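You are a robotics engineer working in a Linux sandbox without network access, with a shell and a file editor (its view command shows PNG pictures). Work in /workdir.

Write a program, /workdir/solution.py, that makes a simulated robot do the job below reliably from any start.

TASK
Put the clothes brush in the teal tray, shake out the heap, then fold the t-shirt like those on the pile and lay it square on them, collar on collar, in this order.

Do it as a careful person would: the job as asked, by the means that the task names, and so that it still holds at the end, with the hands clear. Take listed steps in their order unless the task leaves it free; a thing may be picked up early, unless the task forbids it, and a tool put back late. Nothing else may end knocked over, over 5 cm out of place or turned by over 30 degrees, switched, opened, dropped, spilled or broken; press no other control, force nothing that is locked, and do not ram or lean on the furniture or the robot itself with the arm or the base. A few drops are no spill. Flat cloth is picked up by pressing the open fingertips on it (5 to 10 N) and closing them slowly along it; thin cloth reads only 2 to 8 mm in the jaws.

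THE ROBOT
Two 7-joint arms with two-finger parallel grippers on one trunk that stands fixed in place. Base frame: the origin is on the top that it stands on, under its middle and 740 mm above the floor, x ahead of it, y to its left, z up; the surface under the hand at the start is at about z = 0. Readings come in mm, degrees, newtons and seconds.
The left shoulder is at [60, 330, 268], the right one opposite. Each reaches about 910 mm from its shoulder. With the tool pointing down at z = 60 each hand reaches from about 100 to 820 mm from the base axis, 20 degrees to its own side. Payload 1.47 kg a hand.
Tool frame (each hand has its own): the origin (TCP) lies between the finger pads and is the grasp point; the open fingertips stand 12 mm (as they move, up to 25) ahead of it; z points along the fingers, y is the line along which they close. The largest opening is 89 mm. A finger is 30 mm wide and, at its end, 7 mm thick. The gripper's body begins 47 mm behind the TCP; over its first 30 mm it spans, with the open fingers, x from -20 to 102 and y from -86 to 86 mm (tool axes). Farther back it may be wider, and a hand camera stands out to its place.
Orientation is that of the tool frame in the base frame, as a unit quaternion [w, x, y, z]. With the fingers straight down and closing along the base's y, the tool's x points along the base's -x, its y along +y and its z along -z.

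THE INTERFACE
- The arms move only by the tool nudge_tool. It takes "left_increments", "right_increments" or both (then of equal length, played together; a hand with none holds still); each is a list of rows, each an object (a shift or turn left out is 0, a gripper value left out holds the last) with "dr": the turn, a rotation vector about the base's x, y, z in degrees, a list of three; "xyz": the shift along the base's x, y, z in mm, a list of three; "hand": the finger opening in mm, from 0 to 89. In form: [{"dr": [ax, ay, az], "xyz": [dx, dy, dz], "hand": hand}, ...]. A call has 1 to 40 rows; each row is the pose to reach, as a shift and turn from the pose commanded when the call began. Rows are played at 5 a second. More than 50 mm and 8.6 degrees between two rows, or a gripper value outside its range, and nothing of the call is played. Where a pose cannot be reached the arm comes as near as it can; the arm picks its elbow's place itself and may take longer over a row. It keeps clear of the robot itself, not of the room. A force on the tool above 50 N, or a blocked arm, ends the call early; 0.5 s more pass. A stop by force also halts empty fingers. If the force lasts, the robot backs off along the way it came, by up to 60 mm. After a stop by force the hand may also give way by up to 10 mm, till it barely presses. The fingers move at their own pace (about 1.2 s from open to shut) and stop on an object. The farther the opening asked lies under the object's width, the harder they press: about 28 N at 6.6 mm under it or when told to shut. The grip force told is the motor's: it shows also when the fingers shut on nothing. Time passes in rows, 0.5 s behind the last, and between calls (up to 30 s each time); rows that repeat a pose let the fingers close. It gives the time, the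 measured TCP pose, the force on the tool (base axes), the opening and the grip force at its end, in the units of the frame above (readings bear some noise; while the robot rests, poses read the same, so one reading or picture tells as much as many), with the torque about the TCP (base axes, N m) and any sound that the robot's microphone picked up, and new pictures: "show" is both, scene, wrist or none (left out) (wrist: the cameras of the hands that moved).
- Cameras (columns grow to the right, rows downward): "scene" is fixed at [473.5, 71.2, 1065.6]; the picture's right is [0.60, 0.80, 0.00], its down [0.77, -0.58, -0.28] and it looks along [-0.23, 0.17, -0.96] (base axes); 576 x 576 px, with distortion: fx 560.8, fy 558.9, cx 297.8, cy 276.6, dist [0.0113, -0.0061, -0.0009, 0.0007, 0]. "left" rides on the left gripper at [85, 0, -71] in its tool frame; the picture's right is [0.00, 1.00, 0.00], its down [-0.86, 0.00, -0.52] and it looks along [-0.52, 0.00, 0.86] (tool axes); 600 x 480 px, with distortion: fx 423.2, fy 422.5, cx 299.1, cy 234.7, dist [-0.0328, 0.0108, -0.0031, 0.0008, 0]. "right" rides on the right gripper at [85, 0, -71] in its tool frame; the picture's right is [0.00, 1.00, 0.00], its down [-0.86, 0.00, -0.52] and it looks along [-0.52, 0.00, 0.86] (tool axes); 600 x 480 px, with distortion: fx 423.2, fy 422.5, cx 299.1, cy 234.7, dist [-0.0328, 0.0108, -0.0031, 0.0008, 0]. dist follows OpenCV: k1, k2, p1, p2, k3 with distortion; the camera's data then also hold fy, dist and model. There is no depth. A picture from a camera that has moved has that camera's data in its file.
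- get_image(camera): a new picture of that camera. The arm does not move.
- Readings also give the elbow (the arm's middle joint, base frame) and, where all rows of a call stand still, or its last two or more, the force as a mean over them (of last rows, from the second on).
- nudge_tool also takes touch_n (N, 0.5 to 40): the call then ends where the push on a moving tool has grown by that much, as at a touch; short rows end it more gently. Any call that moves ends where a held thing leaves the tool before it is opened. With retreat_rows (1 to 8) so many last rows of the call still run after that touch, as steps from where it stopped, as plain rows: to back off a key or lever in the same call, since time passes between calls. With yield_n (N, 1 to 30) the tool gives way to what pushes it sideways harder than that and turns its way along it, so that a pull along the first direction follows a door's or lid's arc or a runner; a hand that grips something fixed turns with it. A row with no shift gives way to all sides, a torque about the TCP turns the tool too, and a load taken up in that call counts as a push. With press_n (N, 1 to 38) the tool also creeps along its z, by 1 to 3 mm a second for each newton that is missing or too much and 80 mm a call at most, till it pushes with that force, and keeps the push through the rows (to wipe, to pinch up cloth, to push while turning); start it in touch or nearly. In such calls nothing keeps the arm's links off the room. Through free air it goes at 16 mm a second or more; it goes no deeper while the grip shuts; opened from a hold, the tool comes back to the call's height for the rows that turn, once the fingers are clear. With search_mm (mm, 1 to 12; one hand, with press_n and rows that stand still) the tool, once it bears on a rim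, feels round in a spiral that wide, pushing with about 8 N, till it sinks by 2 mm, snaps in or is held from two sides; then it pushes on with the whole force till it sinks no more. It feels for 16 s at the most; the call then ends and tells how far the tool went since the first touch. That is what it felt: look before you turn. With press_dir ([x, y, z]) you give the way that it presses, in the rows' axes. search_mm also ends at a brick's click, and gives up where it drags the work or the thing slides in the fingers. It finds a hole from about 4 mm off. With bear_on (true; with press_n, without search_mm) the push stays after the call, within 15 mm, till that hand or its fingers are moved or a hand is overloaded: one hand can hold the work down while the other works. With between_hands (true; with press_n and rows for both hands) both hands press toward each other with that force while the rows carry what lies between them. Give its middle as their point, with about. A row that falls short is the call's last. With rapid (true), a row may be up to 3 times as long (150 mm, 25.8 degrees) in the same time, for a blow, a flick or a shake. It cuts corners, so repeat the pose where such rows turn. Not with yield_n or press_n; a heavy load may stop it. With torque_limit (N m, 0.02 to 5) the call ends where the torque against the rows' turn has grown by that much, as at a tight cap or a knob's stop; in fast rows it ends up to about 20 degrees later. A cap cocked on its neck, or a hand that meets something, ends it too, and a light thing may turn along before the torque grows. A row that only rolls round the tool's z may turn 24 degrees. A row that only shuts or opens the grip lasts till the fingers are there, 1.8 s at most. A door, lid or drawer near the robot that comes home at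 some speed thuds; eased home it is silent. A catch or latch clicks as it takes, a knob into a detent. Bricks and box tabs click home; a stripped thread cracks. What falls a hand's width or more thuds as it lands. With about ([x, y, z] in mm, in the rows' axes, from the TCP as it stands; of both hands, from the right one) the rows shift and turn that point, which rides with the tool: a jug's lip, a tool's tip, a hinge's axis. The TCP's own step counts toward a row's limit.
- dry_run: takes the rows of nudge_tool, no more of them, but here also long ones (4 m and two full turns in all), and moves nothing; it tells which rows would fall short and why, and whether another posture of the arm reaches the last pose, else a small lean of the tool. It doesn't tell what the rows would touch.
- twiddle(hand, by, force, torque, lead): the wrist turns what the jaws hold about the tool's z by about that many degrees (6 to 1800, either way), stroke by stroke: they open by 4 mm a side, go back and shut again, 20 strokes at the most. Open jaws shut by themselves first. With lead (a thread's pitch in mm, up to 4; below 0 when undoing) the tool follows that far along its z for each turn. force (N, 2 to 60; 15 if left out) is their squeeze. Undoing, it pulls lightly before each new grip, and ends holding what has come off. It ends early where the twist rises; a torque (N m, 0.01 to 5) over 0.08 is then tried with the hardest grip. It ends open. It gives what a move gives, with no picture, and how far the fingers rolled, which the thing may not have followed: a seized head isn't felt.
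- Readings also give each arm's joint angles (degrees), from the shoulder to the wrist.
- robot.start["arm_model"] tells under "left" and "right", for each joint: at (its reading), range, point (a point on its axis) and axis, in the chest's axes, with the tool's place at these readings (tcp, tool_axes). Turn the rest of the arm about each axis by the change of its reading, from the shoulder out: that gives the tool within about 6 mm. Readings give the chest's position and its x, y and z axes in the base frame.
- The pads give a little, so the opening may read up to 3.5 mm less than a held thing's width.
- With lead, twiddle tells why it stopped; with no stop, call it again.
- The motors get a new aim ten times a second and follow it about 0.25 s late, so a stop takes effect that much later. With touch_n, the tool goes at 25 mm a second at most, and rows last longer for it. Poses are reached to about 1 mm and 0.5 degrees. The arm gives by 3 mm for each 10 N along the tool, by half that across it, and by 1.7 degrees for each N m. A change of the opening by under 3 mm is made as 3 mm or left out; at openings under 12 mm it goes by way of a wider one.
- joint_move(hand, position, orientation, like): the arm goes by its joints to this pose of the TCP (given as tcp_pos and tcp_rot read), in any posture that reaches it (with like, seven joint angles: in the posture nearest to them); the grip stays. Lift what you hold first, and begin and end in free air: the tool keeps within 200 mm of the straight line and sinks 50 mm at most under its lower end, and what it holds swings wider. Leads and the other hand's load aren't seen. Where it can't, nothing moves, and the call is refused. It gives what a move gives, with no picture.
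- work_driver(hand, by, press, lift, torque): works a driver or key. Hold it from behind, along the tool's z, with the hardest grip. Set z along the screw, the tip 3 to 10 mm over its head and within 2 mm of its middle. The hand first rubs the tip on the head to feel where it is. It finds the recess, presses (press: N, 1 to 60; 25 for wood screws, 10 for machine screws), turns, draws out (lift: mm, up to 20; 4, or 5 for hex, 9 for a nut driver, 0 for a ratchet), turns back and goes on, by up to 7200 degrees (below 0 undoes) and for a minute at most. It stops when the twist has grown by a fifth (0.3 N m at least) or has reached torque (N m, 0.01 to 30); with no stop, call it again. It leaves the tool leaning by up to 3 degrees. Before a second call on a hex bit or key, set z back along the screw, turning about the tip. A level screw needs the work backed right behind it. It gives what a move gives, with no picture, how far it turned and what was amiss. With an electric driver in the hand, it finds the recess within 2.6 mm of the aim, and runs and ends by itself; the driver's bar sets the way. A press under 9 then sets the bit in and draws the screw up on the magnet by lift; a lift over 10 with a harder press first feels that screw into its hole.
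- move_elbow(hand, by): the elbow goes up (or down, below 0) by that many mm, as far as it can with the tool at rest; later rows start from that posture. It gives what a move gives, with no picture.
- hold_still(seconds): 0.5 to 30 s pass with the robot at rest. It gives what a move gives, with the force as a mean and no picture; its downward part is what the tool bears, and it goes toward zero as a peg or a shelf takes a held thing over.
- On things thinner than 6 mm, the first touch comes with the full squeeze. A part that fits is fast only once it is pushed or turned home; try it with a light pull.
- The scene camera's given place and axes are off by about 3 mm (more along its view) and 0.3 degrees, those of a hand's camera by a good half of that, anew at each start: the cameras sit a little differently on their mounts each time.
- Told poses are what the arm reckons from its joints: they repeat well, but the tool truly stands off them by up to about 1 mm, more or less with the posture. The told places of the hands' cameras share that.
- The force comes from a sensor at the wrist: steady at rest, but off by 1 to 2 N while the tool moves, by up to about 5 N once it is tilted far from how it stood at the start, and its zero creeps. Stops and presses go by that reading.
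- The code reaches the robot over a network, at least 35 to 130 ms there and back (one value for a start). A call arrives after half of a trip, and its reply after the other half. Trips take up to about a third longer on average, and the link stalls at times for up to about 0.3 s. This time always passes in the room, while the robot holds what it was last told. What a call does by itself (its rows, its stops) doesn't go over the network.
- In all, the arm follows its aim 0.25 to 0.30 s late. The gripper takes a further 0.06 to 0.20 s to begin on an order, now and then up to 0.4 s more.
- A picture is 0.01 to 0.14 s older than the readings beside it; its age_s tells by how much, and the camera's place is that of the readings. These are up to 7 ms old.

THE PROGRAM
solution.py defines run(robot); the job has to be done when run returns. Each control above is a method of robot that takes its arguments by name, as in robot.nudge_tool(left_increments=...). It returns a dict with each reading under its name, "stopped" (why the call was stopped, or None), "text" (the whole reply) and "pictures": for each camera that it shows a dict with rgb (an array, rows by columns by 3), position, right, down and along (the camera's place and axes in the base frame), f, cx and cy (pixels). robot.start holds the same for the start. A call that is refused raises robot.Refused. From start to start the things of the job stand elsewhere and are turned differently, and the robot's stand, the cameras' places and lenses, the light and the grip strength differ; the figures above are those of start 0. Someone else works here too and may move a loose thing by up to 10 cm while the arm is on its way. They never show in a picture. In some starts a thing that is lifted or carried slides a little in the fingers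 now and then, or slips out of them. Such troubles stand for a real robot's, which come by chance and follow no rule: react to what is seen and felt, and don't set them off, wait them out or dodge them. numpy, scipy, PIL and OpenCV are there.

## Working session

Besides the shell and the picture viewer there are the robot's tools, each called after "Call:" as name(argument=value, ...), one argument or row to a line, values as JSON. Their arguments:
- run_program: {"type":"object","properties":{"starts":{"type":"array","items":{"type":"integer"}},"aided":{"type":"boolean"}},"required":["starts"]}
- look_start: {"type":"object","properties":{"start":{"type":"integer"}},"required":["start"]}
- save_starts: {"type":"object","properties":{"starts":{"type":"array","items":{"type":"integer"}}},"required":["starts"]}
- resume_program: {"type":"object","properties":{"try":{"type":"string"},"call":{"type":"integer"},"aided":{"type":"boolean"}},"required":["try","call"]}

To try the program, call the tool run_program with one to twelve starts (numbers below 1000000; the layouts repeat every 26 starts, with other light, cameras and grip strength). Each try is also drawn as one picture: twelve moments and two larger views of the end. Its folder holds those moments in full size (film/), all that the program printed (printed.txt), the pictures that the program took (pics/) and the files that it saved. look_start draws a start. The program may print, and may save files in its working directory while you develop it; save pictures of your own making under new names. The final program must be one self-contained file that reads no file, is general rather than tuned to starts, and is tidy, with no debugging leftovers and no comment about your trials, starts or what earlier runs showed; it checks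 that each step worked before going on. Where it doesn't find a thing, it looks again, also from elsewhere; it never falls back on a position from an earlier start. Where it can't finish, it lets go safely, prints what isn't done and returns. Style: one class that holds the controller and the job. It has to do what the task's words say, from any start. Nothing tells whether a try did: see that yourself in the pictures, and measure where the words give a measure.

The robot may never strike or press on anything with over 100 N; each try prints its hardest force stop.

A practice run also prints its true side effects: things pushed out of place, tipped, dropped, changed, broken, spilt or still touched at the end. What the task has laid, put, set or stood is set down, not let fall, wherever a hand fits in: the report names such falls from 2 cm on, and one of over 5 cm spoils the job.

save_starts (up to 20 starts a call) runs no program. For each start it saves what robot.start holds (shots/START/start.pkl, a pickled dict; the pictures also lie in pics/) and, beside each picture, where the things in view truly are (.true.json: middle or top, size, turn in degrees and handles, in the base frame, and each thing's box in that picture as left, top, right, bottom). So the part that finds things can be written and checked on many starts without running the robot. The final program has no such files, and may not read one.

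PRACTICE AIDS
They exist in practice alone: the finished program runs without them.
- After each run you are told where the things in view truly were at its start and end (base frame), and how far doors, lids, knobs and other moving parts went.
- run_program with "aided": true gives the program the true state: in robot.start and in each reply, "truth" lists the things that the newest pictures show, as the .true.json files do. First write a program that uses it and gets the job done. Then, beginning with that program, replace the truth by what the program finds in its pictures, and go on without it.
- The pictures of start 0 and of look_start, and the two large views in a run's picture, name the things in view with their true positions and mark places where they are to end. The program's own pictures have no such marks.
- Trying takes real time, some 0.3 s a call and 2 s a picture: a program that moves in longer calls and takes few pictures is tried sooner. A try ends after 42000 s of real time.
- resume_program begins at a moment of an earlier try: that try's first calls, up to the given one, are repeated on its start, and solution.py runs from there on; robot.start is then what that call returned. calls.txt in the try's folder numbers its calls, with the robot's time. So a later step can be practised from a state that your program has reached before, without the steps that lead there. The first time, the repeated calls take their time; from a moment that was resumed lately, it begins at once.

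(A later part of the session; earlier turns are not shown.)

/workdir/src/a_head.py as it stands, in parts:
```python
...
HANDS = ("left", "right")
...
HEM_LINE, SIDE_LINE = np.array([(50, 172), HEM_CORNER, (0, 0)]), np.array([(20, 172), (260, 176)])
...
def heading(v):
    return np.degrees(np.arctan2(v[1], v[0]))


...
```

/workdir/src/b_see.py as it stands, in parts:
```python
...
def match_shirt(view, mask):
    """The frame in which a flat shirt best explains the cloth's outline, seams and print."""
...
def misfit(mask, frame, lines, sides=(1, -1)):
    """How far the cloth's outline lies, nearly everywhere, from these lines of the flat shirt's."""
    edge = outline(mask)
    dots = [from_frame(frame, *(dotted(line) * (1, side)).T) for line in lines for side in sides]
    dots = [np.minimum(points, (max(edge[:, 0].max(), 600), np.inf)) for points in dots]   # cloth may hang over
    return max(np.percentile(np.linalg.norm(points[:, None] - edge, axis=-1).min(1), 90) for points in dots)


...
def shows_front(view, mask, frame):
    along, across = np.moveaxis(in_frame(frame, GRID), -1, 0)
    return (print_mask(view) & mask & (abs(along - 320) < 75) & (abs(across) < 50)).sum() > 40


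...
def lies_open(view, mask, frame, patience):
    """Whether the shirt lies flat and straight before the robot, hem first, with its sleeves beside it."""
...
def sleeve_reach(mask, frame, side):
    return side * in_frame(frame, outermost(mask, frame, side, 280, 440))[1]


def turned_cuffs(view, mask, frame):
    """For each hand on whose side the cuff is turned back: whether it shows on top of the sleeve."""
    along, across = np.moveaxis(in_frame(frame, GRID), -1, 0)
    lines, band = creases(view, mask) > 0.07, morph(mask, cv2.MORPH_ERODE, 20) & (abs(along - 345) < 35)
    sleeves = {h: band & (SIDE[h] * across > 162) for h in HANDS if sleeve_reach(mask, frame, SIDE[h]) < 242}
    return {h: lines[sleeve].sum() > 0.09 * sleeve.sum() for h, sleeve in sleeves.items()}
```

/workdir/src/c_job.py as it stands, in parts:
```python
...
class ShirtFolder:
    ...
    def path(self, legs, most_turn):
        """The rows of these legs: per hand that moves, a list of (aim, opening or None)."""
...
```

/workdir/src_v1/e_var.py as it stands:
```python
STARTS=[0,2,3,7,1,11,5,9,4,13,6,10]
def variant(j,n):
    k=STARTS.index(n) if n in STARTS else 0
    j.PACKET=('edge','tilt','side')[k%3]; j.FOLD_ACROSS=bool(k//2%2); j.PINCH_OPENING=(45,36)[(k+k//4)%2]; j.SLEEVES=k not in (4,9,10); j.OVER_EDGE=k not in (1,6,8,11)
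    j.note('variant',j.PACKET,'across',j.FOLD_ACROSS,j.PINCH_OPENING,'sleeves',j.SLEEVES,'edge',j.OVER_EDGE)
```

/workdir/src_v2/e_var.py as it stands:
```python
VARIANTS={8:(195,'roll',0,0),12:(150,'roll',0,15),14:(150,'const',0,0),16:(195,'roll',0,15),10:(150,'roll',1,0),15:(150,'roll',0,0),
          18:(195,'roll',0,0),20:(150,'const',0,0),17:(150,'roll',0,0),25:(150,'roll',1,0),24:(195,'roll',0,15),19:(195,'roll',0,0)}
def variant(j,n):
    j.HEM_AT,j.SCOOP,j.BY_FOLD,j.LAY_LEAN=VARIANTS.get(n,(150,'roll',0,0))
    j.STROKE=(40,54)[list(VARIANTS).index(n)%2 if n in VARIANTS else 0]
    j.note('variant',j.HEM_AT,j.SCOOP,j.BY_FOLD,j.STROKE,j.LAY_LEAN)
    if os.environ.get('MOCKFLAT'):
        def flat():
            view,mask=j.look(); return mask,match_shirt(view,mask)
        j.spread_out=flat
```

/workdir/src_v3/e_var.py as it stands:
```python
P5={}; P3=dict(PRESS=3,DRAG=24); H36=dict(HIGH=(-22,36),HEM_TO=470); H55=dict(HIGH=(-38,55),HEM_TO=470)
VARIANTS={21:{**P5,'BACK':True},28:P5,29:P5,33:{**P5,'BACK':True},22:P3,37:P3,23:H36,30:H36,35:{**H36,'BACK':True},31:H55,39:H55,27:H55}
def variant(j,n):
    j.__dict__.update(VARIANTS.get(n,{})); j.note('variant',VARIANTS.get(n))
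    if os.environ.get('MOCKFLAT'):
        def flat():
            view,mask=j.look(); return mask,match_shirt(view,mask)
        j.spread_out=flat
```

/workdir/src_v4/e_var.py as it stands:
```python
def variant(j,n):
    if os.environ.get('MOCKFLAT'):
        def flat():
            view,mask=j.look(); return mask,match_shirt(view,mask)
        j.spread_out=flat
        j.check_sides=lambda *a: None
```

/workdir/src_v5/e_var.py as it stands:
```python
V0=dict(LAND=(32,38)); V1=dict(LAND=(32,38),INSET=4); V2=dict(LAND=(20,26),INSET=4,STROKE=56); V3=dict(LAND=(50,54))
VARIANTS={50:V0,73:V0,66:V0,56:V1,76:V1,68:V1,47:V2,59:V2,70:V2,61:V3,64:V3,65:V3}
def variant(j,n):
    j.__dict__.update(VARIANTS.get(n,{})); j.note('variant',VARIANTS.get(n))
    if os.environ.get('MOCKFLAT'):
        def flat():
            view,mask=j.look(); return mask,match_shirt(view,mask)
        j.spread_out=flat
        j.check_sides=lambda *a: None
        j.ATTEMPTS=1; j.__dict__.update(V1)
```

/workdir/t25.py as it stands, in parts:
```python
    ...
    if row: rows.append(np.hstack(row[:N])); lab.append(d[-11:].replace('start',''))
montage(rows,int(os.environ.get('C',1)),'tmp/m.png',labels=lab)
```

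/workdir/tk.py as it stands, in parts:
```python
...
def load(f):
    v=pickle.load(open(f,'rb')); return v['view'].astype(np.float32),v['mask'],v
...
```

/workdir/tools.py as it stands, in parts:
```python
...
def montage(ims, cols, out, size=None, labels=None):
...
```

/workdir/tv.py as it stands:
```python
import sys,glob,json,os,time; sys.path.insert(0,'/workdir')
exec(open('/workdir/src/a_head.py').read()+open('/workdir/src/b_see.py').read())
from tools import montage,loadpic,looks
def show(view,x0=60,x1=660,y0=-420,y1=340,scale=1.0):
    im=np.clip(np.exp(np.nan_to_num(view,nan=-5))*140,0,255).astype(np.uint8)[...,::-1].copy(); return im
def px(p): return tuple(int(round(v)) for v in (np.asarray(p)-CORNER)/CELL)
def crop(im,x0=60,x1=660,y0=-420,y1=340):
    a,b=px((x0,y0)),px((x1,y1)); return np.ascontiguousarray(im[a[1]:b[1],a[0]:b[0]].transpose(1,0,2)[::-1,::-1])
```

```bash
cd /workdir; cat tmp/mock_start21/log.txt | cut -c1-150; cat mock.py | head -60; cat fake.py | head -70
```

```text
#6 13/1 pressed | l [370,420,490] o89.0 Fz0.0 r [308,-3,0] o44.0 Fz36.3
#7 15/1 pinched | l [370,420,490] o89.0 Fz0.0 r [321,-22,8] o4.0 Fz9.9
#10 21/2 top 3 | l [370,440,380] o89.0 Fz0.0 r [390,160,640] o4.0 Fz0.0
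#11 24/3 tail v01 3 376 446 | l [370,210,395] o89.0 Fz0.0 r [390,-320,240] o4.0 Fz0.0
#13 28/3 pressed | l [355,54,0] o44.0 Fz4.4 r [390,-320,240] o4.0 Fz0.0
#14 30/4 pinched | l [333,52,-0] o4.0 Fz8.0 r [390,-320,240] o4.0 Fz0.0
#17 38/5 top 4 | l [390,-50,640] o4.0 Fz0.0 r [370,-440,380] o89.0 Fz0.0
#18 41/5 tail v02 4 438 500 | l [390,280,240] o4.0 Fz0.0 r [370,-250,395] o89.0 Fz0.0
#19 44/6 top 1 | l [390,-60,640] o4.0 Fz0.0 r [370,-440,380] o89.0 Fz0.0
#20 48/7 tail v03 1 415 456 | l [390,280,190] o4.0 Fz0.0 r [370,-250,395] o89.0 Fz0.0
#22 53/8 top 2 | l [390,-30,640] o4.0 Fz0.0 r [370,-440,380] o89.0 Fz0.0
#23 56/9 tail v04 2 422 463 | l [390,280,190] o4.0 Fz0.0 r [370,-250,395] o89.0 Fz0.0
#25 61/10 top 3 | l [390,-200,640] o4.0 Fz0.0 r [370,-440,380] o89.0 Fz0.0
#26 64/11 tail v05 3 444 505 | l [390,280,240] o4.0 Fz0.0 r [370,-250,395] o89.0 Fz0.0
#28 68/11 pressed | l [390,280,240] o4.0 Fz0.0 r [376,-164,0] o44.0 Fz10.4
#29 70/12 pinched | l [390,280,240] o4.0 Fz0.0 r [398,-164,2] o4.0 Fz15.4
#31 73/12 stretch 462 0.0 | l [400,211,490] o4.0 Fz0.0 r [400,-251,490] o4.0 Fz0.0
#32 74/13 stretch 492 0.0 | l [400,226,490] o4.0 Fz0.0 r [400,-266,490] o4.0 Fz0.0
#33 75/13 stretch 522 1.4 | l [400,241,490] o4.0 Fz-0.0 r [400,-281,490] o4.0 Fz0.0
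#34 76/13 stretch 540 3.2 | l [400,250,490] o4.0 Fz-0.0 r [400,-290,490] o4.0 Fz0.0
#34 76/13 span 524.6 | l [400,250,490] o4.0 Fz-0.0 r [400,-290,490] o4.0 Fz0.0
"""kinematic robot + crude single-sheet cloth + drawn pictures (development only)"""
import numpy as np, cv2, json, pickle
from scipy.spatial import Delaunay
from scipy.spatial.transform import Rotation as Rot
from fake import Fake
from tools import project
HALF=[(0,-18),(35,-12),(60,0),(165,-50),(280,-124),(225,-222),(172,-205),(172,-465)]
POLY=np.array(HALF+[(-x,y) for x,y in HALF[::-1][:-1]],np.float32)
def inside(P,m=0): return np.array([cv2.pointPolygonTest(POLY,(float(a),float(b)),True)>m for a,b in P])
b=[]
for p,q in zip(POLY,np.roll(POLY,-1,0)):
    n=max(1,round(np.linalg.norm(q-p)/22)); b+=[p+(q-p)*i/n for i in range(n)]
g=np.array([(x+(11 if j%2 else 0),y) for j,y in enumerate(np.arange(-465+19,0,19.)) for x in np.arange(-286,290,22.)])
UV=np.vstack([b,g[inside(g,10)]]); D=Delaunay(UV); TRI=D.simplices[inside(UV[D.simplices].mean(1),1)]
ED=np.unique(np.sort(np.vstack([TRI[:,[0,1]],TRI[:,[1,2]],TRI[:,[0,2]]]),1),axis=0); L0=np.linalg.norm(UV[ED[:,0]]-UV[ED[:,1]],axis=1)
groups=[];left=list(range(len(ED)))
while left:
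    used=set();grp=[];rest=[]
    for e in left:
        if ED[e,0] in used or ED[e,1] in used: rest.append(e)
        else: grp.append(e); used|=set(ED[e])
    groups.append((ED[grp,0],ED[grp,1],L0[grp])); left=rest
dd=np.linalg.norm(UV[:,None]-UV[None],axis=2); BI,BJ=np.where(np.triu((dd>34)&(dd<48))); BL=dd[BI,BJ]
from scipy.sparse.csgraph import shortest_path
vis=np.where(dd<70,dd,0); GEO=shortest_path(vis)
F=np.stack(np.meshgrid(np.arange(-280,280,1.3),np.arange(-465,0,1.3)),-1).reshape(-1,2); F=F[inside(F)]; si=D.find_simplex(F); F=F[si>=0]; si=si[si>=0]
BC=np.einsum('nij,nj->ni',D.transform[si,:2],F-D.transform[si,2]); BC=np.c_[BC,1-BC.sum(1)]; FV=D.simplices[si]
COL=np.tile([150.,85,48],(len(F),1)); COL[abs(F[:,1]+449)<2]*=0.85
PR=(np.hypot(F[:,0],F[:,1]+170)<30)|((abs(F[:,0])<6)&(F[:,1]>-160)&(F[:,1]<-90)); COL[abs(np.hypot(F[:,0],F[:,1]-5)-65)<3]*=0.7
e1=UV[FV[:,1]]-UV[FV[:,0]]; e2=UV[FV[:,2]]-UV[FV[:,0]]; SG=np.sign(e1[:,0]*e2[:,1]-e1[:,1]*e2[:,0])
def box(c,yaw,w,l,z):
    R=Rot.from_euler('z',yaw,degrees=True).as_matrix(); return np.array([[a*w/2,b*l/2,0] for a,b in ((1,1),(1,-1),(-1,-1),(-1,1))])@R.T+[c[0],c[1],z]
class Mock(Fake):
    def __init__(s,n,seed=0,flat=None):
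        super().__init__(n); s.T={t['name']:dict(t) for t in s.start['truth'] if 'centre' in t}; del s.start['truth']; rng=s.rng=np.random.default_rng(seed)
        s.T.setdefault('teal tray',dict(centre=[420,640,10],yaw=80)); s.T.setdefault('clothes brush',dict(centre=[480,260,10],yaw=80)); s.T.setdefault('folded orange t-shirt',dict(centre=[400,450,10],yaw=92))
        P=np.c_[UV+[0,232],np.zeros(len(UV))]
        if flat is None:
            P=Rot.random(random_state=seed).apply(P); P[:,2]-=P[:,2].min()-5; P[:,:2]*=0.45; P+=[430,10,0]
        else: P=np.c_[P[:,1]+362,P[:,0],P[:,2]]; s.T['clothes brush']=dict(s.T['teal tray'])
        s.P=P; s.V=np.zeros_like(P); s.air=np.zeros(len(P)); s.held={}; s.og={h:89. for h in s.arm}; s.brush=False; s.clock=0; s.sleep=0; s.film=[]
        for i in range(12): s.step(.2)
    def tip(s,h): p,R=s.now[h]; return p+24.5*R[:,2]
    def floor(s,P):
        t=s.T['folded orange t-shirt']; on=(abs(P[:,0]-t['centre'][0])<135)&(abs(P[:,1]-t['centre'][1])<115)&(P[:,2]>30)
        return np.where(on,50,np.where((P[:,0]<602)&(P[:,2]>-15),0,-700))
    def step(s,dt):
        s.clock+=dt
        for h in s.arm:
            t=s.tip(h); was=s.og[h]; s.og[h]+=np.clip(s.o[h]-s.og[h],-74*dt,74*dt); b=s.T['clothes brush']
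            if h=='left' and s.og[h]<34 and np.linalg.norm(t[:2]-b['centre'][:2])<15 and t[2]<30: s.brush=True
            if h=='left' and s.og[h]>36: s.brush=False
            if h=='left' and s.brush: b['centre']=[t[0],t[1],t[2]]; y=s.now[h][1][:,1]; b['yaw']=np.degrees(np.arctan2(y[1],y[0]))
            if s.og[h]<1 and was>=1:
                i=np.flatnonzero((np.linalg.norm(s.P[:,:2]-t[:2],axis=1)<19)&(abs(s.P[:,2]-t[2])<25))
                if len(i): s.held[h]=[i,t.copy(),(s.P[i]-t)*[1,1,0]]
            if s.og[h]>10: s.held.pop(h,None)
        if not s.held and s.sleep>6: return
        s.sleep=0 if s.held else s.sleep+1; n=int(dt/.008); P=s.P; w=np.ones(len(P))
        for h,(i,_,_) in s.held.items(): w[i]=0
"""kinematic stand-in for the robot: checks rows, reach and arm gaps (development only)"""
import numpy as np, pickle, json
from scipy.spatial.transform import Rotation as Rot
from kin import Arm, gap
class Fake:
    class Refused(Exception): pass
    def __init__(s,n=0,verbose=True):
        s.start=pickle.load(open(f'/workdir/shots/{n}/start.pkl','rb')); s.start['truth']=sum([json.load(open(f'/workdir/shots/{n}/pics/000_{c}.true.json'))['things'] for c in ('scene','left','right')],[])
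        s.arm={h:Arm(s.start['arm_model'][h]) for h in ('left','right')}; s.t=0; s.o={h:89. for h in s.arm}; s.n=0; s.verbose=verbose
        s.cmd={h:(np.array(s.start[h+'_tcp_pos']),np.diag([-1.,1,-1])) for h in s.arm}; s.now=dict(s.cmd)
        for h in s.arm: s.arm[h].ik(*s.cmd[h])
    def picture(s,c): return s.start['pictures']['scene']
    def step(s,dt): pass
    def reply(s,cams=()):
        r=dict(s.start); r['t']=s.t; r['pictures']={c:s.picture(c) for c in cams}; r['text']=getattr(s,'text',''); r['stopped']=None
        for h in s.arm:
            p,R=s.now[h]; x,y,z,w=Rot.from_matrix(R).as_quat(); r[h+'_tcp_pos']=p.tolist(); r[h+'_tcp_rot']=[w,x,y,z]; r[h+'_opening']=max(s.o[h],3.5); r[h+'_joint angles']=np.degrees(s.arm[h].q).tolist()
        return r
    def get_image(s,camera): s.t+=.1; s.n+=1; return s.reply([camera])
    def dry_run(s,**kw): s.n+=1; json.dumps(kw); return dict(text='every row is in reach',pictures={})
    def joint_move(s,hand,position,orientation,like):
        w,x,y,z=orientation; s.cmd[hand]=s.now[hand]=(np.array(position),Rot.from_quat([x,y,z,w]).as_matrix()); s.arm[hand].q=np.radians(like); s.arm[hand].ik(*s.cmd[hand]); s.t+=2; s.n+=1; return s.reply()
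    def hold_still(s,seconds): s.t+=seconds; s.n+=1; return s.reply()
    def nudge_tool(s,left_increments=None,right_increments=None,show=None,rapid=False,**kw):
        rows={h:r for h,r in (('left',left_increments),('right',right_increments)) if r}; s.n+=1; json.dumps(rows)
        n=len(next(iter(rows.values()))); assert 1<=n<=40 and all(len(r)==n for r in rows.values()); c0=dict(s.cmd); k=3 if rapid else 1; g=1e9
        for i in range(n):
            dt=.2; short=False
            for h,r in rows.items():
                p=c0[h][0]+r[i].get('xyz',[0,0,0]); R=Rot.from_rotvec(r[i].get('dr',[0,0,0]),degrees=True).as_matrix()@c0[h][1]
                d=np.linalg.norm(p-s.cmd[h][0]); a=np.degrees(Rot.from_matrix(R@s.cmd[h][1].T).magnitude())
                assert d<=50*k and a<=8.6*k,(s.n,i,h,d,a)
                s.cmd[h]=(p,R); x,M,e,ea=s.arm[h].ik(p,R); s.now[h]=(x,M)
                if 'hand' in r[i]:
                    assert 0<=r[i]['hand']<=89
                    if d<.01 and a<.01: dt=max(dt,1.8 if r[i]['hand']==0 else .4+abs(r[i]['hand']-s.o[h])/74)
                    s.o[h]=r[i]['hand']
                if e>3 or ea>2: print('  call',s.n,'row',i,h,'SHORT',p.round(),round(e),round(ea),np.degrees(s.arm[h].q).round()); short=True; s.cmd[h]=(x,M)
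            g=min(g,gap(s.arm['left'],s.arm['right'])); s.t+=dt; s.step(dt)
            if short: break
        s.text='hand out of reach, approached as far as the arm can: row %d'%(i+1) if short else ''
        if g<15 and s.verbose: print('  call',s.n,'arm gap',round(g))
        s.t+=.6; s.step(.6)
        return s.reply({None:[],'none':[],'both':['scene',*rows],'scene':['scene'],'wrist':list(rows)}[show])
```

```bash
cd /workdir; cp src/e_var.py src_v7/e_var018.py
```

```text
(no output)
```

Call:
run_program(
  starts=[88,89,90,91,92,93,95,96,97,98,99,101],
  aided=true,
)

```text
start 88: the program ran to its end; ended at 74 s after 26 calls; force stops 0; side effects: tj shirt is still touched; picture: runs/018_start88/film.png
truly, at the start (base frame, mm): clothes brush middle [463.0, 252.0, 15.0], turned 84.0 degrees; teal tray top [355.0, 632.0, 4.0], turned 89.0 degrees; orange t-shirt middle [429.0, -3.0, 38.0], its own corners (two of the hem, then the upper outer ends) [[453.0, -59.0, 4.0], [410.0, -17.0, 2.0], [443.0, 117.0, 1.0], [499.0, -8.0, 1.0]], the middle of its top edge [432.0, 22.0, 68.0], 16% lying open; folded orange t-shirt middle [390.0, 442.0, 40.0], turned 87.0 degrees; folded orange t-shirt middle [393.0, 441.0, 19.0], turned 85.0 degrees; shirt board middle [392.0, 440.0, 5.0], turned 86.0 degrees; teal tray middle [355.0, 632.0, 10.0], turned 89.0 degrees; yellow duster middle [118.0, 658.0, 22.0], its own corners [[-4.0, 639.0, 21.0], [58.0, 664.0, 0.0], [226.0, 642.0, 2.0], [251.0, 664.0, 25.0]], 20% lying open
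truly, at the end (base frame, mm): clothes brush middle [463.0, 253.0, 15.0], turned 84.0 degrees; teal tray top [355.0, 632.0, 4.0], turned 89.0 degrees; orange t-shirt middle [394.0, 233.0, 71.0], its own corners (two of the hem, then the upper outer ends) [[377.0, 93.0, 2.0], [418.0, 226.0, 59.0], [391.0, 221.0, 74.0], [461.0, 202.0, 1.0]], the middle of its top edge [316.0, 239.0, 2.0], 18% lying open; folded orange t-shirt middle [390.0, 442.0, 40.0], turned 87.0 degrees; folded orange t-shirt middle [393.0, 441.0, 19.0], turned 85.0 degrees; shirt board middle [392.0, 440.0, 5.0], turned 86.0 degrees; teal tray middle [355.0, 632.0, 10.0], turned 89.0 degrees
exception

start 89: the program ran to its end; ended at 86 s after 36 calls; force stops 0; side effects: tj shirt is still touched; picture: runs/018_start89/film.png
truly, at the start (base frame, mm): clothes brush middle [462.0, 255.0, 15.0], turned 120.0 degrees; teal tray top [435.0, 645.0, 4.0], turned 90.0 degrees; orange t-shirt middle [441.0, 43.0, 38.0], its own corners (two of the hem, then the upper outer ends) [[417.0, 99.0, 4.0], [460.0, 57.0, 2.0], [427.0, -77.0, 1.0], [371.0, 48.0, 1.0]], the middle of its top edge [438.0, 18.0, 68.0], 16% lying open; yellow duster middle [118.0, 658.0, 22.0], its own corners [[-4.0, 639.0, 21.0], [58.0, 664.0, 0.0], [226.0, 642.0, 2.0], [251.0, 664.0, 25.0]], 20% lying open; teal tray middle [435.0, 645.0, 10.0], turned 90.0 degrees
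truly, at the end (base frame, mm): clothes brush middle [462.0, 255.0, 15.0], turned 120.0 degrees; teal tray top [435.0, 645.0, 4.0], turned 90.0 degrees; orange t-shirt middle [401.0, -31.0, 407.0], its own corners (two of the hem, then the upper outer ends) [[366.0, 129.0, 360.0], [424.0, 216.0, 404.0], [406.0, -44.0, 179.0], [388.0, -238.0, 393.0]], the middle of its top edge [409.0, -224.0, 365.0], 15% lying open

start 90: the program ran to its end; ended at 92 s after 36 calls; force stops 0; side effects: tj shirt is still touched; picture: runs/018_start90/film.png
truly, at the start (base frame, mm): clothes brush middle [515.0, 268.0, 15.0], turned 86.0 degrees; teal tray top [423.0, 642.0, 4.0], turned 91.0 degrees; orange t-shirt middle [438.0, 11.0, 37.0], its own corners (two of the hem, then the upper outer ends) [[521.0, 2.0, 2.0], [430.0, -15.0, 2.0], [420.0, 113.0, 1.0], [495.0, -63.0, 1.0]], the middle of its top edge [342.0, 75.0, 2.0], 17% lying open; folded orange t-shirt middle [398.0, 441.0, 40.0], turned 85.0 degrees; folded orange t-shirt middle [400.0, 442.0, 19.0], turned 83.0 degrees; shirt board middle [400.0, 439.0, 5.0], turned 84.0 degrees; teal tray middle [423.0, 642.0, 10.0], turned 91.0 degrees
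truly, at the end (base frame, mm): clothes brush middle [515.0, 268.0, 15.0], turned 86.0 degrees; teal tray top [423.0, 642.0, 4.0], turned 91.0 degrees; orange t-shirt middle [406.0, -21.0, 434.0], its own corners (two of the hem, then the upper outer ends) [[401.0, 208.0, 474.0], [417.0, 45.0, 238.0], [401.0, -251.0, 496.0], [438.0, 48.0, 310.0]], the middle of its top edge [411.0, -195.0, 426.0], 18% lying open

start 91: the program ran to its end; ended at 88 s after 37 calls; force stops 0; side effects: tj shirt is still touched; picture: runs/018_start91/film.png
truly, at the start (base frame, mm): clothes brush middle [536.0, 264.0, 15.0], turned 69.0 degrees; teal tray top [435.0, 645.0, 4.0], turned 90.0 degrees; orange t-shirt middle [441.0, 43.0, 38.0], its own corners (two of the hem, then the upper outer ends) [[417.0, 99.0, 4.0], [460.0, 57.0, 2.0], [427.0, -77.0, 1.0], [371.0, 48.0, 1.0]], the middle of its top edge [438.0, 18.0, 68.0], 16% lying open; folded orange t-shirt middle [371.0, 456.0, 40.0], turned 96.0 degrees; folded orange t-shirt middle [370.0, 449.0, 19.0], turned 94.0 degrees; shirt board middle [373.0, 456.0, 5.0], turned 95.0 degrees; teal tray middle [435.0, 645.0, 10.0], turned 90.0 degrees; yellow duster middle [118.0, 658.0, 22.0], its own corners [[-4.0, 639.0, 21.0], [58.0, 664.0, 0.0], [226.0, 642.0, 2.0], [251.0, 664.0, 25.0]], 20% lying open
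truly, at the end (base frame, mm): clothes brush middle [536.0, 264.0, 15.0], turned 69.0 degrees; teal tray top [435.0, 645.0, 4.0], turned 90.0 degrees; orange t-shirt middle [395.0, -38.0, 447.0], its own corners (two of the hem, then the upper outer ends) [[382.0, 140.0, 342.0], [375.0, 180.0, 483.0], [418.0, -64.0, 310.0], [397.0, -199.0, 485.0]], the middle of its top edge [403.0, -264.0, 482.0], 21% lying open

start 92: the program ran to its end; ended at 87 s after 34 calls; force stops 0; side effects: tj shirt is still touched; picture: runs/018_start92/film.png
truly, at the start (base frame, mm): clothes brush middle [463.0, 263.0, 15.0], turned 73.0 degrees; teal tray top [401.0, 636.0, 4.0], turned 93.0 degrees; orange t-shirt middle [441.0, 43.0, 38.0], its own corners (two of the hem, then the upper outer ends) [[417.0, 99.0, 4.0], [460.0, 57.0, 2.0], [427.0, -77.0, 1.0], [371.0, 48.0, 1.0]], the middle of its top edge [438.0, 18.0, 68.0], 16% lying open; folded orange t-shirt middle [428.0, 454.0, 40.0], turned 90.0 degrees; folded orange t-shirt middle [431.0, 451.0, 19.0], turned 87.0 degrees; shirt board middle [430.0, 453.0, 5.0], turned 88.0 degrees; teal tray middle [401.0, 636.0, 10.0], turned 93.0 degrees; yellow duster middle [118.0, 658.0, 22.0], its own corners [[-4.0, 639.0, 21.0], [58.0, 664.0, 0.0], [226.0, 642.0, 2.0], [251.0, 664.0, 25.0]], 20% lying open
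truly, at the end (base frame, mm): clothes brush middle [463.0, 263.0, 15.0], turned 73.0 degrees; teal tray top [401.0, 636.0, 4.0], turned 93.0 degrees; orange t-shirt middle [401.0, -82.0, 454.0], its own corners (two of the hem, then the upper outer ends) [[367.0, 43.0, 393.0], [397.0, 109.0, 398.0], [374.0, -180.0, 445.0], [375.0, -183.0, 475.0]], the middle of its top edge [396.0, -147.0, 335.0], 15% lying open

start 93: the program ran to its end; ended at 99 s after 41 calls; force stops 0; side effects: tj shirt is still touched; picture: runs/018_start93/film.png
truly, at the start (base frame, mm): clothes brush middle [541.0, 263.0, 15.0], turned 91.0 degrees; teal tray top [433.0, 628.0, 4.0], turned 78.0 degrees; orange t-shirt middle [438.0, 11.0, 37.0], its own corners (two of the hem, then the upper outer ends) [[521.0, 2.0, 2.0], [430.0, -15.0, 2.0], [420.0, 113.0, 1.0], [495.0, -63.0, 1.0]], the middle of its top edge [342.0, 75.0, 2.0], 17% lying open; folded orange t-shirt middle [364.0, 436.0, 40.0], turned 90.0 degrees; folded orange t-shirt middle [367.0, 434.0, 19.0], turned 87.0 degrees; shirt board middle [367.0, 435.0, 5.0], turned 88.0 degrees; teal tray middle [433.0, 628.0, 10.0], turned 78.0 degrees
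truly, at the end (base frame, mm): clothes brush middle [541.0, 263.0, 15.0], turned 91.0 degrees; teal tray top [433.0, 628.0, 4.0], turned 78.0 degrees; orange t-shirt middle [402.0, -35.0, 385.0], its own corners (two of the hem, then the upper outer ends) [[389.0, 150.0, 482.0], [393.0, 170.0, 479.0], [394.0, -15.0, 147.0], [424.0, -202.0, 444.0]], the middle of its top edge [379.0, -191.0, 344.0], 22% lying open

start 95: the program ran to its end; ended at 86 s after 35 calls; force stops 0; side effects: tj shirt is still touched; picture: runs/018_start95/film.png
truly, at the start (base frame, mm): clothes brush middle [453.0, 259.0, 15.0], turned 88.0 degrees; teal tray top [489.0, 636.0, 4.0], turned 90.0 degrees; orange t-shirt middle [438.0, 11.0, 37.0], its own corners (two of the hem, then the upper outer ends) [[521.0, 2.0, 2.0], [430.0, -15.0, 2.0], [420.0, 113.0, 1.0], [495.0, -63.0, 1.0]], the middle of its top edge [342.0, 75.0, 2.0], 17% lying open; folded orange t-shirt middle [377.0, 453.0, 40.0], turned 91.0 degrees; folded orange t-shirt middle [379.0, 450.0, 19.0], turned 88.0 degrees; shirt board middle [379.0, 452.0, 5.0], turned 89.0 degrees; teal tray middle [489.0, 636.0, 10.0], turned 90.0 degrees
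truly, at the end (base frame, mm): clothes brush middle [453.0, 259.0, 15.0], turned 88.0 degrees; teal tray top [489.0, 636.0, 4.0], turned 90.0 degrees; orange t-shirt middle [399.0, -22.0, 389.0], its own corners (two of the hem, then the upper outer ends) [[402.0, 291.0, 501.0], [427.0, 26.0, 295.0], [402.0, -320.0, 498.0], [388.0, 98.0, 172.0]], the middle of its top edge [392.0, -164.0, 270.0], 12% lying open

start 96: the program ran to its end; ended at 90 s after 36 calls; force stops 0; side effects: tj shirt is still touched; picture: runs/018_start96/film.png
truly, at the start (base frame, mm): clothes brush middle [513.0, 250.0, 15.0], turned 88.0 degrees; teal tray top [407.0, 638.0, 4.0], turned 94.0 degrees; orange t-shirt middle [432.0, 29.0, 37.0], its own corners (two of the hem, then the upper outer ends) [[349.0, 38.0, 2.0], [440.0, 55.0, 2.0], [450.0, -73.0, 1.0], [375.0, 103.0, 1.0]], the middle of its top edge [528.0, -35.0, 2.0], 17% lying open; folded orange t-shirt middle [388.0, 442.0, 40.0], turned 87.0 degrees; folded orange t-shirt middle [391.0, 442.0, 19.0], turned 84.0 degrees; shirt board middle [391.0, 441.0, 5.0], turned 86.0 degrees; teal tray middle [407.0, 638.0, 10.0], turned 94.0 degrees
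truly, at the end (base frame, mm): clothes brush middle [513.0, 250.0, 15.0], turned 88.0 degrees; teal tray top [407.0, 638.0, 4.0], turned 94.0 degrees; orange t-shirt middle [401.0, 22.0, 403.0], its own corners (two of the hem, then the upper outer ends) [[395.0, 204.0, 471.0], [393.0, 84.0, 322.0], [400.0, -273.0, 488.0], [410.0, 128.0, 176.0]], the middle of its top edge [395.0, -124.0, 286.0], 12% lying open

start 97: the program ran to its end; ended at 92 s after 39 calls; force stops 0; side effects: tj shirt is still touched; picture: runs/018_start97/film.png
truly, at the start (base frame, mm): clothes brush middle [479.0, 265.0, 15.0], turned 116.0 degrees; teal tray top [429.0, 645.0, 4.0], turned 89.0 degrees; orange t-shirt middle [432.0, 29.0, 37.0], its own corners (two of the hem, then the upper outer ends) [[349.0, 38.0, 2.0], [440.0, 55.0, 2.0], [450.0, -73.0, 1.0], [375.0, 103.0, 1.0]], the middle of its top edge [528.0, -35.0, 2.0], 17% lying open; folded orange t-shirt middle [345.0, 454.0, 40.0], turned 91.0 degrees; folded orange t-shirt middle [348.0, 450.0, 19.0], turned 89.0 degrees; shirt board middle [348.0, 453.0, 5.0], turned 90.0 degrees; teal tray middle [429.0, 645.0, 10.0], turned 89.0 degrees; yellow duster middle [118.0, 658.0, 22.0], its own corners [[-4.0, 639.0, 21.0], [58.0, 664.0, 0.0], [226.0, 642.0, 2.0], [251.0, 664.0, 25.0]], 20% lying open
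truly, at the end (base frame, mm): clothes brush middle [479.0, 265.0, 15.0], turned 116.0 degrees; teal tray top [429.0, 645.0, 4.0], turned 89.0 degrees; orange t-shirt middle [402.0, -37.0, 411.0], its own corners (two of the hem, then the upper outer ends) [[401.0, 195.0, 481.0], [429.0, 99.0, 221.0], [412.0, -206.0, 300.0], [352.0, -51.0, 340.0]], the middle of its top edge [396.0, -271.0, 509.0], 20% lying open

start 98: the program ran to its end; ended at 95 s after 37 calls; force stops 0; side effects: tj shirt is still touched; picture: runs/018_start98/film.png
truly, at the start (base frame, mm): clothes brush middle [439.0, 250.0, 15.0], turned 82.0 degrees; teal tray top [480.0, 647.0, 4.0], turned 79.0 degrees; orange t-shirt middle [429.0, -3.0, 38.0], its own corners (two of the hem, then the upper outer ends) [[453.0, -59.0, 4.0], [410.0, -17.0, 2.0], [443.0, 117.0, 1.0], [499.0, -8.0, 1.0]], the middle of its top edge [432.0, 22.0, 68.0], 16% lying open; folded orange t-shirt middle [352.0, 444.0, 40.0], turned 96.0 degrees; folded orange t-shirt middle [351.0, 437.0, 19.0], turned 93.0 degrees; shirt board middle [354.0, 444.0, 5.0], turned 95.0 degrees; teal tray middle [480.0, 647.0, 10.0], turned 79.0 degrees; yellow duster middle [118.0, 658.0, 22.0], its own corners [[-4.0, 639.0, 21.0], [58.0, 664.0, 0.0], [226.0, 642.0, 2.0], [251.0, 664.0, 25.0]], 20% lying open
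truly, at the end (base frame, mm): clothes brush middle [439.0, 250.0, 15.0], turned 82.0 degrees; orange t-shirt middle [402.0, -33.0, 416.0], its own corners (two of the hem, then the upper outer ends) [[381.0, 81.0, 238.0], [407.0, 228.0, 483.0], [432.0, 13.0, 266.0], [403.0, -262.0, 363.0]], the middle of its top edge [413.0, -221.0, 428.0], 15% lying open

start 99: the program ran to its end; ended at 81 s after 33 calls; force stops 0; side effects: tj shirt is still touched; picture: runs/018_start99/film.png
truly, at the start (base frame, mm): clothes brush middle [473.0, 273.0, 15.0], turned 102.0 degrees; teal tray top [417.0, 642.0, 4.0], turned 94.0 degrees; orange t-shirt middle [438.0, 11.0, 37.0], its own corners (two of the hem, then the upper outer ends) [[521.0, 2.0, 2.0], [430.0, -15.0, 2.0], [420.0, 113.0, 1.0], [495.0, -63.0, 1.0]], the middle of its top edge [342.0, 75.0, 2.0], 17% lying open; folded orange t-shirt middle [417.0, 452.0, 40.0], turned 96.0 degrees; folded orange t-shirt middle [416.0, 444.0, 19.0], turned 94.0 degrees; shirt board middle [419.0, 451.0, 5.0], turned 95.0 degrees; teal tray middle [417.0, 642.0, 10.0], turned 94.0 degrees
truly, at the end (base frame, mm): clothes brush middle [473.0, 273.0, 15.0], turned 102.0 degrees; teal tray top [417.0, 642.0, 4.0], turned 94.0 degrees; orange t-shirt middle [400.0, -28.0, 387.0], its own corners (two of the hem, then the upper outer ends) [[401.0, 276.0, 488.0], [424.0, 19.0, 294.0], [401.0, -328.0, 499.0], [392.0, 91.0, 171.0]], the middle of its top edge [389.0, -167.0, 265.0], 12% lying open

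start 101: the program ran to its end; ended at 96 s after 40 calls; force stops 0; side effects: tj shirt is still touched; picture: runs/018_start101/film.png
truly, at the start (base frame, mm): clothes brush middle [499.0, 260.0, 15.0], turned 92.0 degrees; teal tray top [362.0, 637.0, 4.0], turned 94.0 degrees; orange t-shirt middle [432.0, 29.0, 37.0], its own corners (two of the hem, then the upper outer ends) [[349.0, 38.0, 2.0], [440.0, 55.0, 2.0], [450.0, -73.0, 1.0], [375.0, 103.0, 1.0]], the middle of its top edge [528.0, -35.0, 2.0], 17% lying open; folded orange t-shirt middle [418.0, 450.0, 40.0], turned 90.0 degrees; folded orange t-shirt middle [421.0, 448.0, 19.0], turned 87.0 degrees; shirt board middle [420.0, 449.0, 5.0], turned 88.0 degrees; teal tray middle [362.0, 637.0, 10.0], turned 94.0 degrees
truly, at the end (base frame, mm): clothes brush middle [499.0, 260.0, 15.0], turned 92.0 degrees; teal tray top [362.0, 637.0, 4.0], turned 94.0 degrees; orange t-shirt middle [394.0, -18.0, 424.0], its own corners (two of the hem, then the upper outer ends) [[401.0, 214.0, 499.0], [368.0, -25.0, 482.0], [394.0, -273.0, 441.0], [367.0, 60.0, 212.0]], the middle of its top edge [387.0, -186.0, 351.0], 17% lying open
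```

```bash
cd /workdir; cat > t26.py <<'E'
from tv import *
import pickle,re
rows=[];lab=[]; k=0.7
for d in sys.argv[1:]:
    V=[pickle.load(open(f,'rb')) for f in sorted(glob.glob(d+'/v*.pkl'))]
    n0=len(V)-4; row=[]
    sp=[l.split()[3] for l in open(d+'/log.txt') if ' span ' in l]
    print(d[-3:],[v['rest'] for v in V[:n0]],'|',[v['rest'] for v in V[n0:]],sp)
    for v in V[max(n0-1,0):n0]+sorted(V[max(n0,0):],key=lambda v:v['rest'][0]):
        im=show(v['view'].astype(np.float32))
        for p in v['pts']: cv2.circle(im,px(p),6,(255,255,0),2)
        im=cv2.resize(crop(im,x0=250,x1=540,y0=-330,y1=290),None,fx=k,fy=k,interpolation=cv2.INTER_AREA)
        cv2.putText(im,'v%d %d'%(v['rest'][0],v['rest'][2]),(110,14),0,0.5,(255,255,255),1)
        row.append(im)
    rows.append(np.hstack(row)); lab.append(d.split('start')[-1])
montage(rows,1,'tmp/m.png',labels=lab)
E
python3 t26.py runs/018_*; cut -c1-140 runs/018_start88/log.txt; cut -c1-140 runs/018_start95/log.txt
```

```text
101 [(np.int64(3), 253, 349)] | [(np.int64(4), 174, 297), (np.int64(1), 372, 418), (np.int64(2), 368, 414), (np.int64(3), 260, 354)] ['494.5']
t88 [(np.int64(4), 230, 333)] | [(np.int64(1), 253, 316), (np.int64(2), 210, 283), (np.int64(3), 195, 309), (np.int64(4), 184, 303)] []
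t89 [(np.int64(3), 218, 325)] | [(np.int64(4), 219, 325), (np.int64(1), 316, 369), (np.int64(2), 303, 357), (np.int64(3), 262, 355)] ['445.3']
t90 [(np.int64(2), 198, 274)] | [(np.int64(3), 261, 355), (np.int64(4), 232, 334), (np.int64(1), 304, 358), (np.int64(2), 284, 342)] ['436.8']
t91 [(np.int64(1), 347, 396)] | [(np.int64(2), 335, 386), (np.int64(3), 232, 334), (np.int64(4), 197, 311), (np.int64(1), 375, 420)] ['488.4']
t92 [(np.int64(4), 198, 311)] | [(np.int64(1), 332, 383), (np.int64(2), 327, 378), (np.int64(3), 266, 358), (np.int64(4), 223, 327)] ['340.3']
t93 [(np.int64(3), 189, 305), (2, 338, 388)] | [(np.int64(4), 182, 301), (np.int64(1), 326, 377), (np.int64(2), 303, 357), (np.int64(3), 192, 307)] ['380.4']
t95 [(np.int64(1), 195, 272)] | [(np.int64(2), 448, 487), (np.int64(3), 331, 409), (np.int64(4), 309, 391), (np.int64(1), 462, 500)] ['559.4']
t96 [(np.int64(4), 203, 314)] | [(np.int64(1), 314, 367), (np.int64(2), 291, 347), (np.int64(3), 259, 353), (np.int64(4), 260, 354)] ['458.2']
t97 [(np.int64(3), 261, 354)] | [(np.int64(4), 156, 286), (np.int64(1), 350, 398), (np.int64(2), 360, 407), (np.int64(3), 244, 343)] ['462.5']
t98 [(np.int64(2), 357, 405)] | [(np.int64(3), 232, 334), (np.int64(4), 221, 326), (np.int64(1), 338, 388), (np.int64(2), 335, 385)] ['498.1']
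t99 [(np.int64(1), 192, 270)] | [(np.int64(2), 466, 503), (np.int64(3), 373, 444), (np.int64(4), 356, 429), (np.int64(1), 482, 518)] ['572.7']
#6 14/115 pressed | l [371,419,490] o88.7 Fz-0.4 r [529,-8,3] o44.0 Fz6.4
#7 16/255 pinched | l [371,419,490] o88.7 Fz-0.3 r [530,15,5] o5.9 Fz7.3
#10 23/623 top 4 | l [370,440,380] o88.7 Fz-0.1 r [391,10,639] o4.7 Fz-0.8
#11 27/787 tail v01 4 230 333 | l [371,211,395] o88.7 Fz-0.2 r [390,-319,238] o4.3 Fz-0.4
#13 32/989 pressed | l [357,-93,4] o45.0 Fz7.9 r [390,-319,238] o4.3 Fz-0.3
#14 34/1090 pinched | l [337,-96,5] o4.7 Fz7.3 r [390,-319,239] o4.3 Fz-0.5
#16 39/1437 top 1 | l [390,-60,640] o2.8 Fz-0.4 r [370,-440,380] o88.7 Fz0.0
#17 44/1638 tail v02 1 253 316 | l [391,280,190] o2.8 Fz-0.1 r [370,-251,395] o88.7 Fz0.0
#19 51/1895 top 2 | l [390,-29,639] o2.8 Fz-0.7 r [370,-439,380] o88.7 Fz-0.1
#20 54/2051 tail v03 2 210 283 | l [391,280,191] o2.8 Fz-0.5 r [370,-252,395] o88.7 Fz0.2
#22 61/2290 top 3 | l [390,-200,640] o2.8 Fz-0.6 r [371,-439,380] o88.7 Fz0.1
#23 65/2419 tail v04 3 195 309 | l [390,280,240] o2.8 Fz-0.5 r [370,-249,395] o88.7 Fz-0.1
#25 70/2663 top 4 | l [390,-49,640] o2.5 Fz-0.5 r [370,-439,380] o88.7 Fz-0.2
#26 74/2839 tail v05 4 184 303 | l [390,281,241] o2.5 Fz-0.6 r [370,-251,395] o88.7 Fz-0.2
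Traceback (most recent call last):
  File "solution.py", line 1158, in run
    try: variant(j,n); j.run()
                       ~~~~~^^
  File "solution.py", line 1197, in job
    j.pinch_corner(OTHER[hand],*t)
    ~~~~~~~~~~~~~~^^^^^^^^^^^^^^^^
TypeError: Value after * must be an iterable, not NoneType
#6 13/93 pressed | l [370,420,490] o88.8 Fz0.2 r [342,66,2] o44.5 Fz3.3
#7 16/256 pinched | l [370,420,490] o88.8 Fz0.2 r [335,47,3] o5.6 Fz5.6
#9 20/483 top 1 | l [370,440,380] o88.8 Fz0.1 r [390,59,640] o4.8 Fz0.5
#10 25/712 tail v01 1 195 272 | l [371,211,396] o88.8 Fz0.0 r [391,-319,191] o4.8 Fz-0.2
#12 28/884 pressed | l [387,-124,1] o44.8 Fz7.4 r [391,-320,191] o4.8 Fz0.0
#13 30/976 pinched | l [367,-126,2] o4.5 Fz7.1 r [391,-320,191] o4.8 Fz-0.1
#16 38/1301 top 2 | l [391,-30,640] o4.5 Fz-0.5 r [371,-440,380] o88.8 Fz-0.1
#17 42/1454 tail v02 2 448 487 | l [392,279,191] o4.5 Fz0.5 r [371,-252,395] o88.8 Fz0.2
#19 48/1684 top 3 | l [391,-199,640] o4.5 Fz-0.2 r [370,-440,380] o88.8 Fz0.3
#20 51/1825 tail v03 3 331 409 | l [391,279,241] o4.5 Fz0.2 r [370,-251,396] o88.8 Fz0.2
#22 58/2088 top 4 | l [390,-51,640] o4.5 Fz-0.6 r [371,-440,380] o88.8 Fz0.5
#23 63/2252 tail v04 4 309 391 | l [391,279,240] o4.5 Fz-0.4 r [370,-251,395] o88.8 Fz0.5
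#24 66/2383 top 1 | l [391,-60,641] o4.5 Fz-0.7 r [370,-440,380] o88.8 Fz0.5
#25 71/2629 tail v05 1 462 500 | l [391,279,191] o4.5 Fz0.0 r [370,-251,395] o88.8 Fz0.2
#27 76/2859 pressed | l [391,279,191] o4.5 Fz-0.3 r [451,-180,2] o43.5 Fz3.6
#28 78/2962 pinched | l [391,279,191] o4.5 Fz-0.1 r [473,-176,3] o3.5 Fz7.4
#30 82/3138 stretch 469 0.3 | l [400,215,491] o4.5 Fz-0.4 r [400,-254,490] o3.5 Fz0.1
#31 83/3170 stretch 499 0.6 | l [400,230,490] o4.5 Fz-0.4 r [400,-270,490] o3.5 Fz0.2
#32 83/3201 stretch 517 0.7 | l [400,239,490] o4.5 Fz-0.5 r [400,-279,490] o3.5 Fz-0.1
#33 84/3236 stretch 535 0.8 | l [400,248,490] o4.5 Fz0.2 r [400,-288,490] o3.5 Fz0.0
#34 85/3262 stretch 553 1.2 | l [400,257,490] o4.5 Fz-0.2 r [400,-297,491] o3.5 Fz0.3
#35 86/3289 stretch 571 1.9 | l [400,265,490] o4.5 Fz-0.3 r [400,-305,490] o3.5 Fz0.0
#35 86/3289 span 559.4 | l [400,265,490] o4.5 Fz-0.3 r [400,-305,490] o3.5 Fz0.0
```

View /workdir/tmp/m.png

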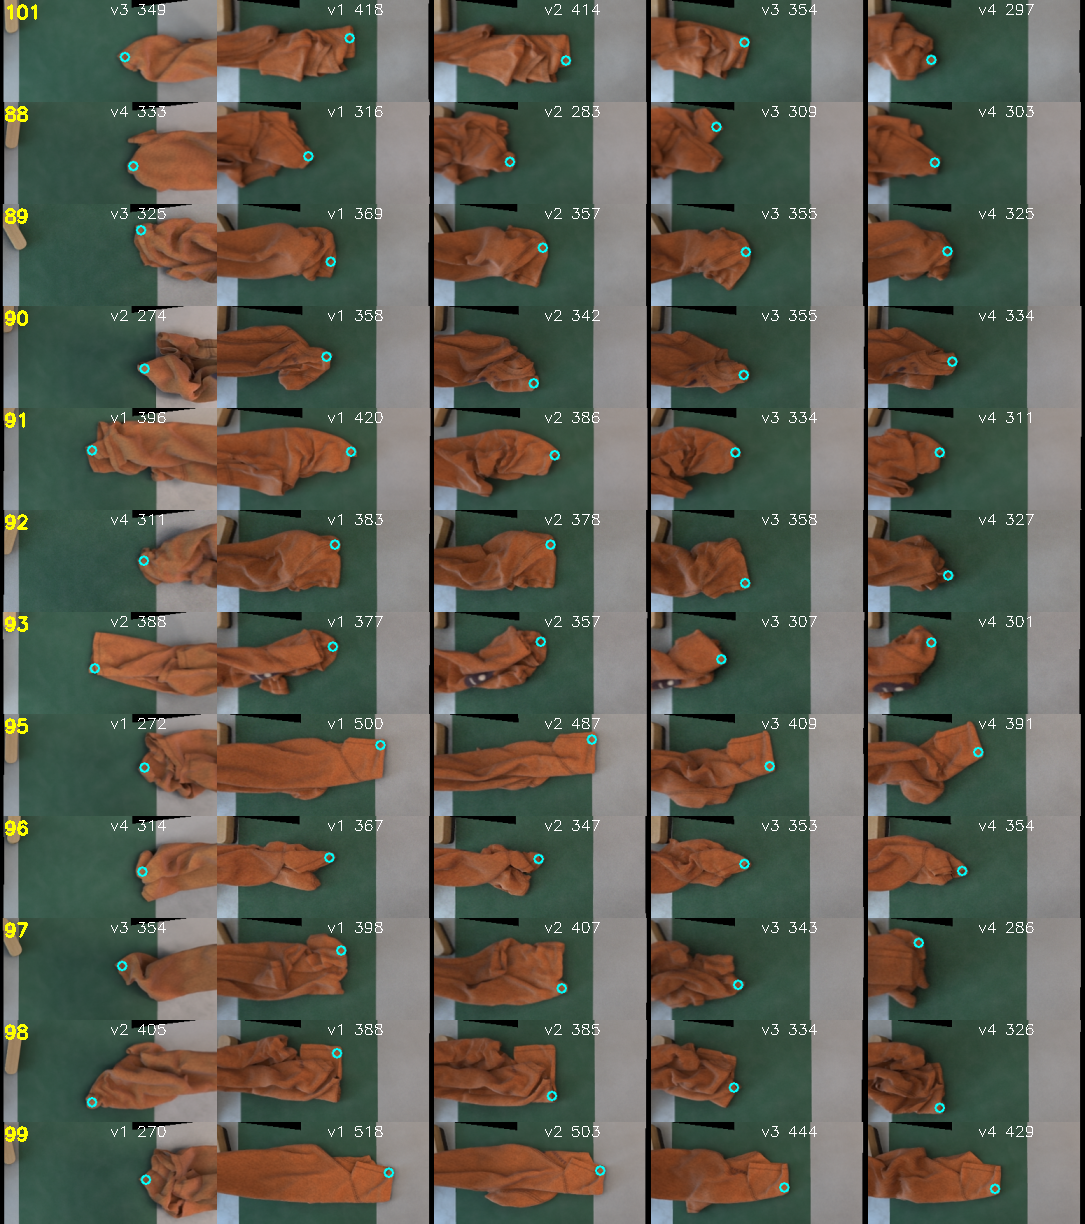

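```bash
cd /workdir; cat > t27.py <<'E'
"""every hem-first face-down state: sleeves and the cuff verdicts"""
from tv import *
import pickle
ims=[];lab=[]
for d in sys.argv[1:]:
    V=[pickle.load(open(f,'rb')) for f in sorted(glob.glob(d+'/v*.pkl'))]
    S=[v for v in V if v['what']=='state']; out=[]
    for i,v in enumerate(S):
        view=v['view'].astype(np.float32); m=v['mask']; fr=[r for r in v['rest'] if isinstance(r,tuple)]
        fr=fr[0] if fr else match_shirt(view,m)
        ok=not shows_front(view,m,fr) and lies_open(view,m,fr,1.3)
        if ok:
            c=turned_cuffs(view,m,fr); out.append(''.join({None:'-',True:'T',False:'U'}[c.get(h) if c.get(h) is None else bool(c[h])] for h in HANDS)+'(%d,%d)'%tuple(sleeve_reach(m,fr,s) for s in (1,-1)))
        else:
            a=heading(fr[1]); out.append('.' if misfit(m,fr,[HEM_LINE])>25 else ('F' if shows_front(view,m,fr) else 'b')+'%d'%(round(a/90)*90))
    print(os.path.basename(d),*out)
E
python3 t27.py runs/012_* runs/013_* runs/015_* runs/016_* runs/017_*
```

```text
012_start21 . F-180 TT(223,216) b0 . b-180 F90 TT(230,227)
012_start22 . . . . . F-180 TT(213,216)
012_start23 . b-180 F90 TT(226,205)
012_start27 . . F180 TT(221,205)
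012_start28 . . b-90 b0 b0 F-180 T-(210,265)
012_start29 . . F180 UT(185,220) F-180 TT(211,217)
012_start30 . . F-180 TT(214,215)
012_start31 . . b-90 UU(228,229)
012_start33 . . . F90 F180 TT(212,215) . . b90
012_start35 . . . . b0 F-180 TT(209,238) . .
012_start37 . . . U-(212,263)
012_start39 . b180 F-90 -T(269,217)
013_start40 . . . UU(206,223)
013_start41 . . . F180 TT(217,212)
013_start42 . . . b0 F-180 TT(229,220)
013_start44 . . . TT(218,205)
013_start45 . . b-90 UT(224,215)
013_start46 . . . b-90 b90 F-90 TT(210,202) . b180 F-90 TT(227,216)
013_start47 .
013_start50 . .
013_start56 .
013_start58 . . . . b-90 UT(211,220)
013_start60 . b180 F-90 -T(260,226)
013_start63 . . . F90 UT(236,220)
015_start47 .
015_start50 . . . b-90 U-(224,257)
015_start56 .
015_start59 . . F-180 TT(213,220) TT(210,221) TT(211,221)
015_start61 . . F-180 TT(212,213)
015_start64 .
015_start65 .
015_start66 . . F-180 UT(196,213)
015_start68 .
015_start70 . b180 b-90 F90 TT(215,222)
015_start73 .
015_start76 . . F-180 TT(214,218)
016_start47 . . . . . UU(212,206)
016_start56 . . . .
016_start65 . b180 F-90 TT(217,222) TT(216,221)
016_start68 . . . F-180 TT(213,216) TT(210,223)
016_start77 . . b180 F-90 TT(219,224)
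016_start78 . . . .
016_start80 . . b-180 F90 TT(214,219)
016_start81 . b-180 F90 TT(233,212)
016_start83 . . b-90 b0 F-180 TT(226,226)
016_start84 . . TT(238,229)
016_start85 . . . b-180 F90 TT(216,226)
016_start87 . . F-180 TT(212,215)
017_start101 . . b90 TU(218,237) F-180 T-(214,267) --(264,265)
017_start88 . . . b-180 F90 T-(204,266) U-(240,266)
017_start89 . .
017_start90 . . b90 TU(211,200) F180 UT(199,220) F180 UT(203,218) F180 TT(226,229)
017_start91 . . b90 F-90 T-(225,257) --(271,258)
017_start92 . . b90 F-90 UT(224,227) F180 TT(225,217) --(270,271)
017_start93 . . b180 F-90 TT(226,229) --(264,265)
017_start95 . . b90 b0 TU(184,203) b0 b0 b0
017_start96 . . . b-90 UU(232,219) F-180 TT(227,222)
017_start97 . . b90 UU(226,227) F180 TT(219,237) --(266,269)
017_start98 . . F-180 TT(220,217) --(272,273)
017_start99 . b180 b90 UU(213,224) F-180 TT(212,225) --(273,270)
```

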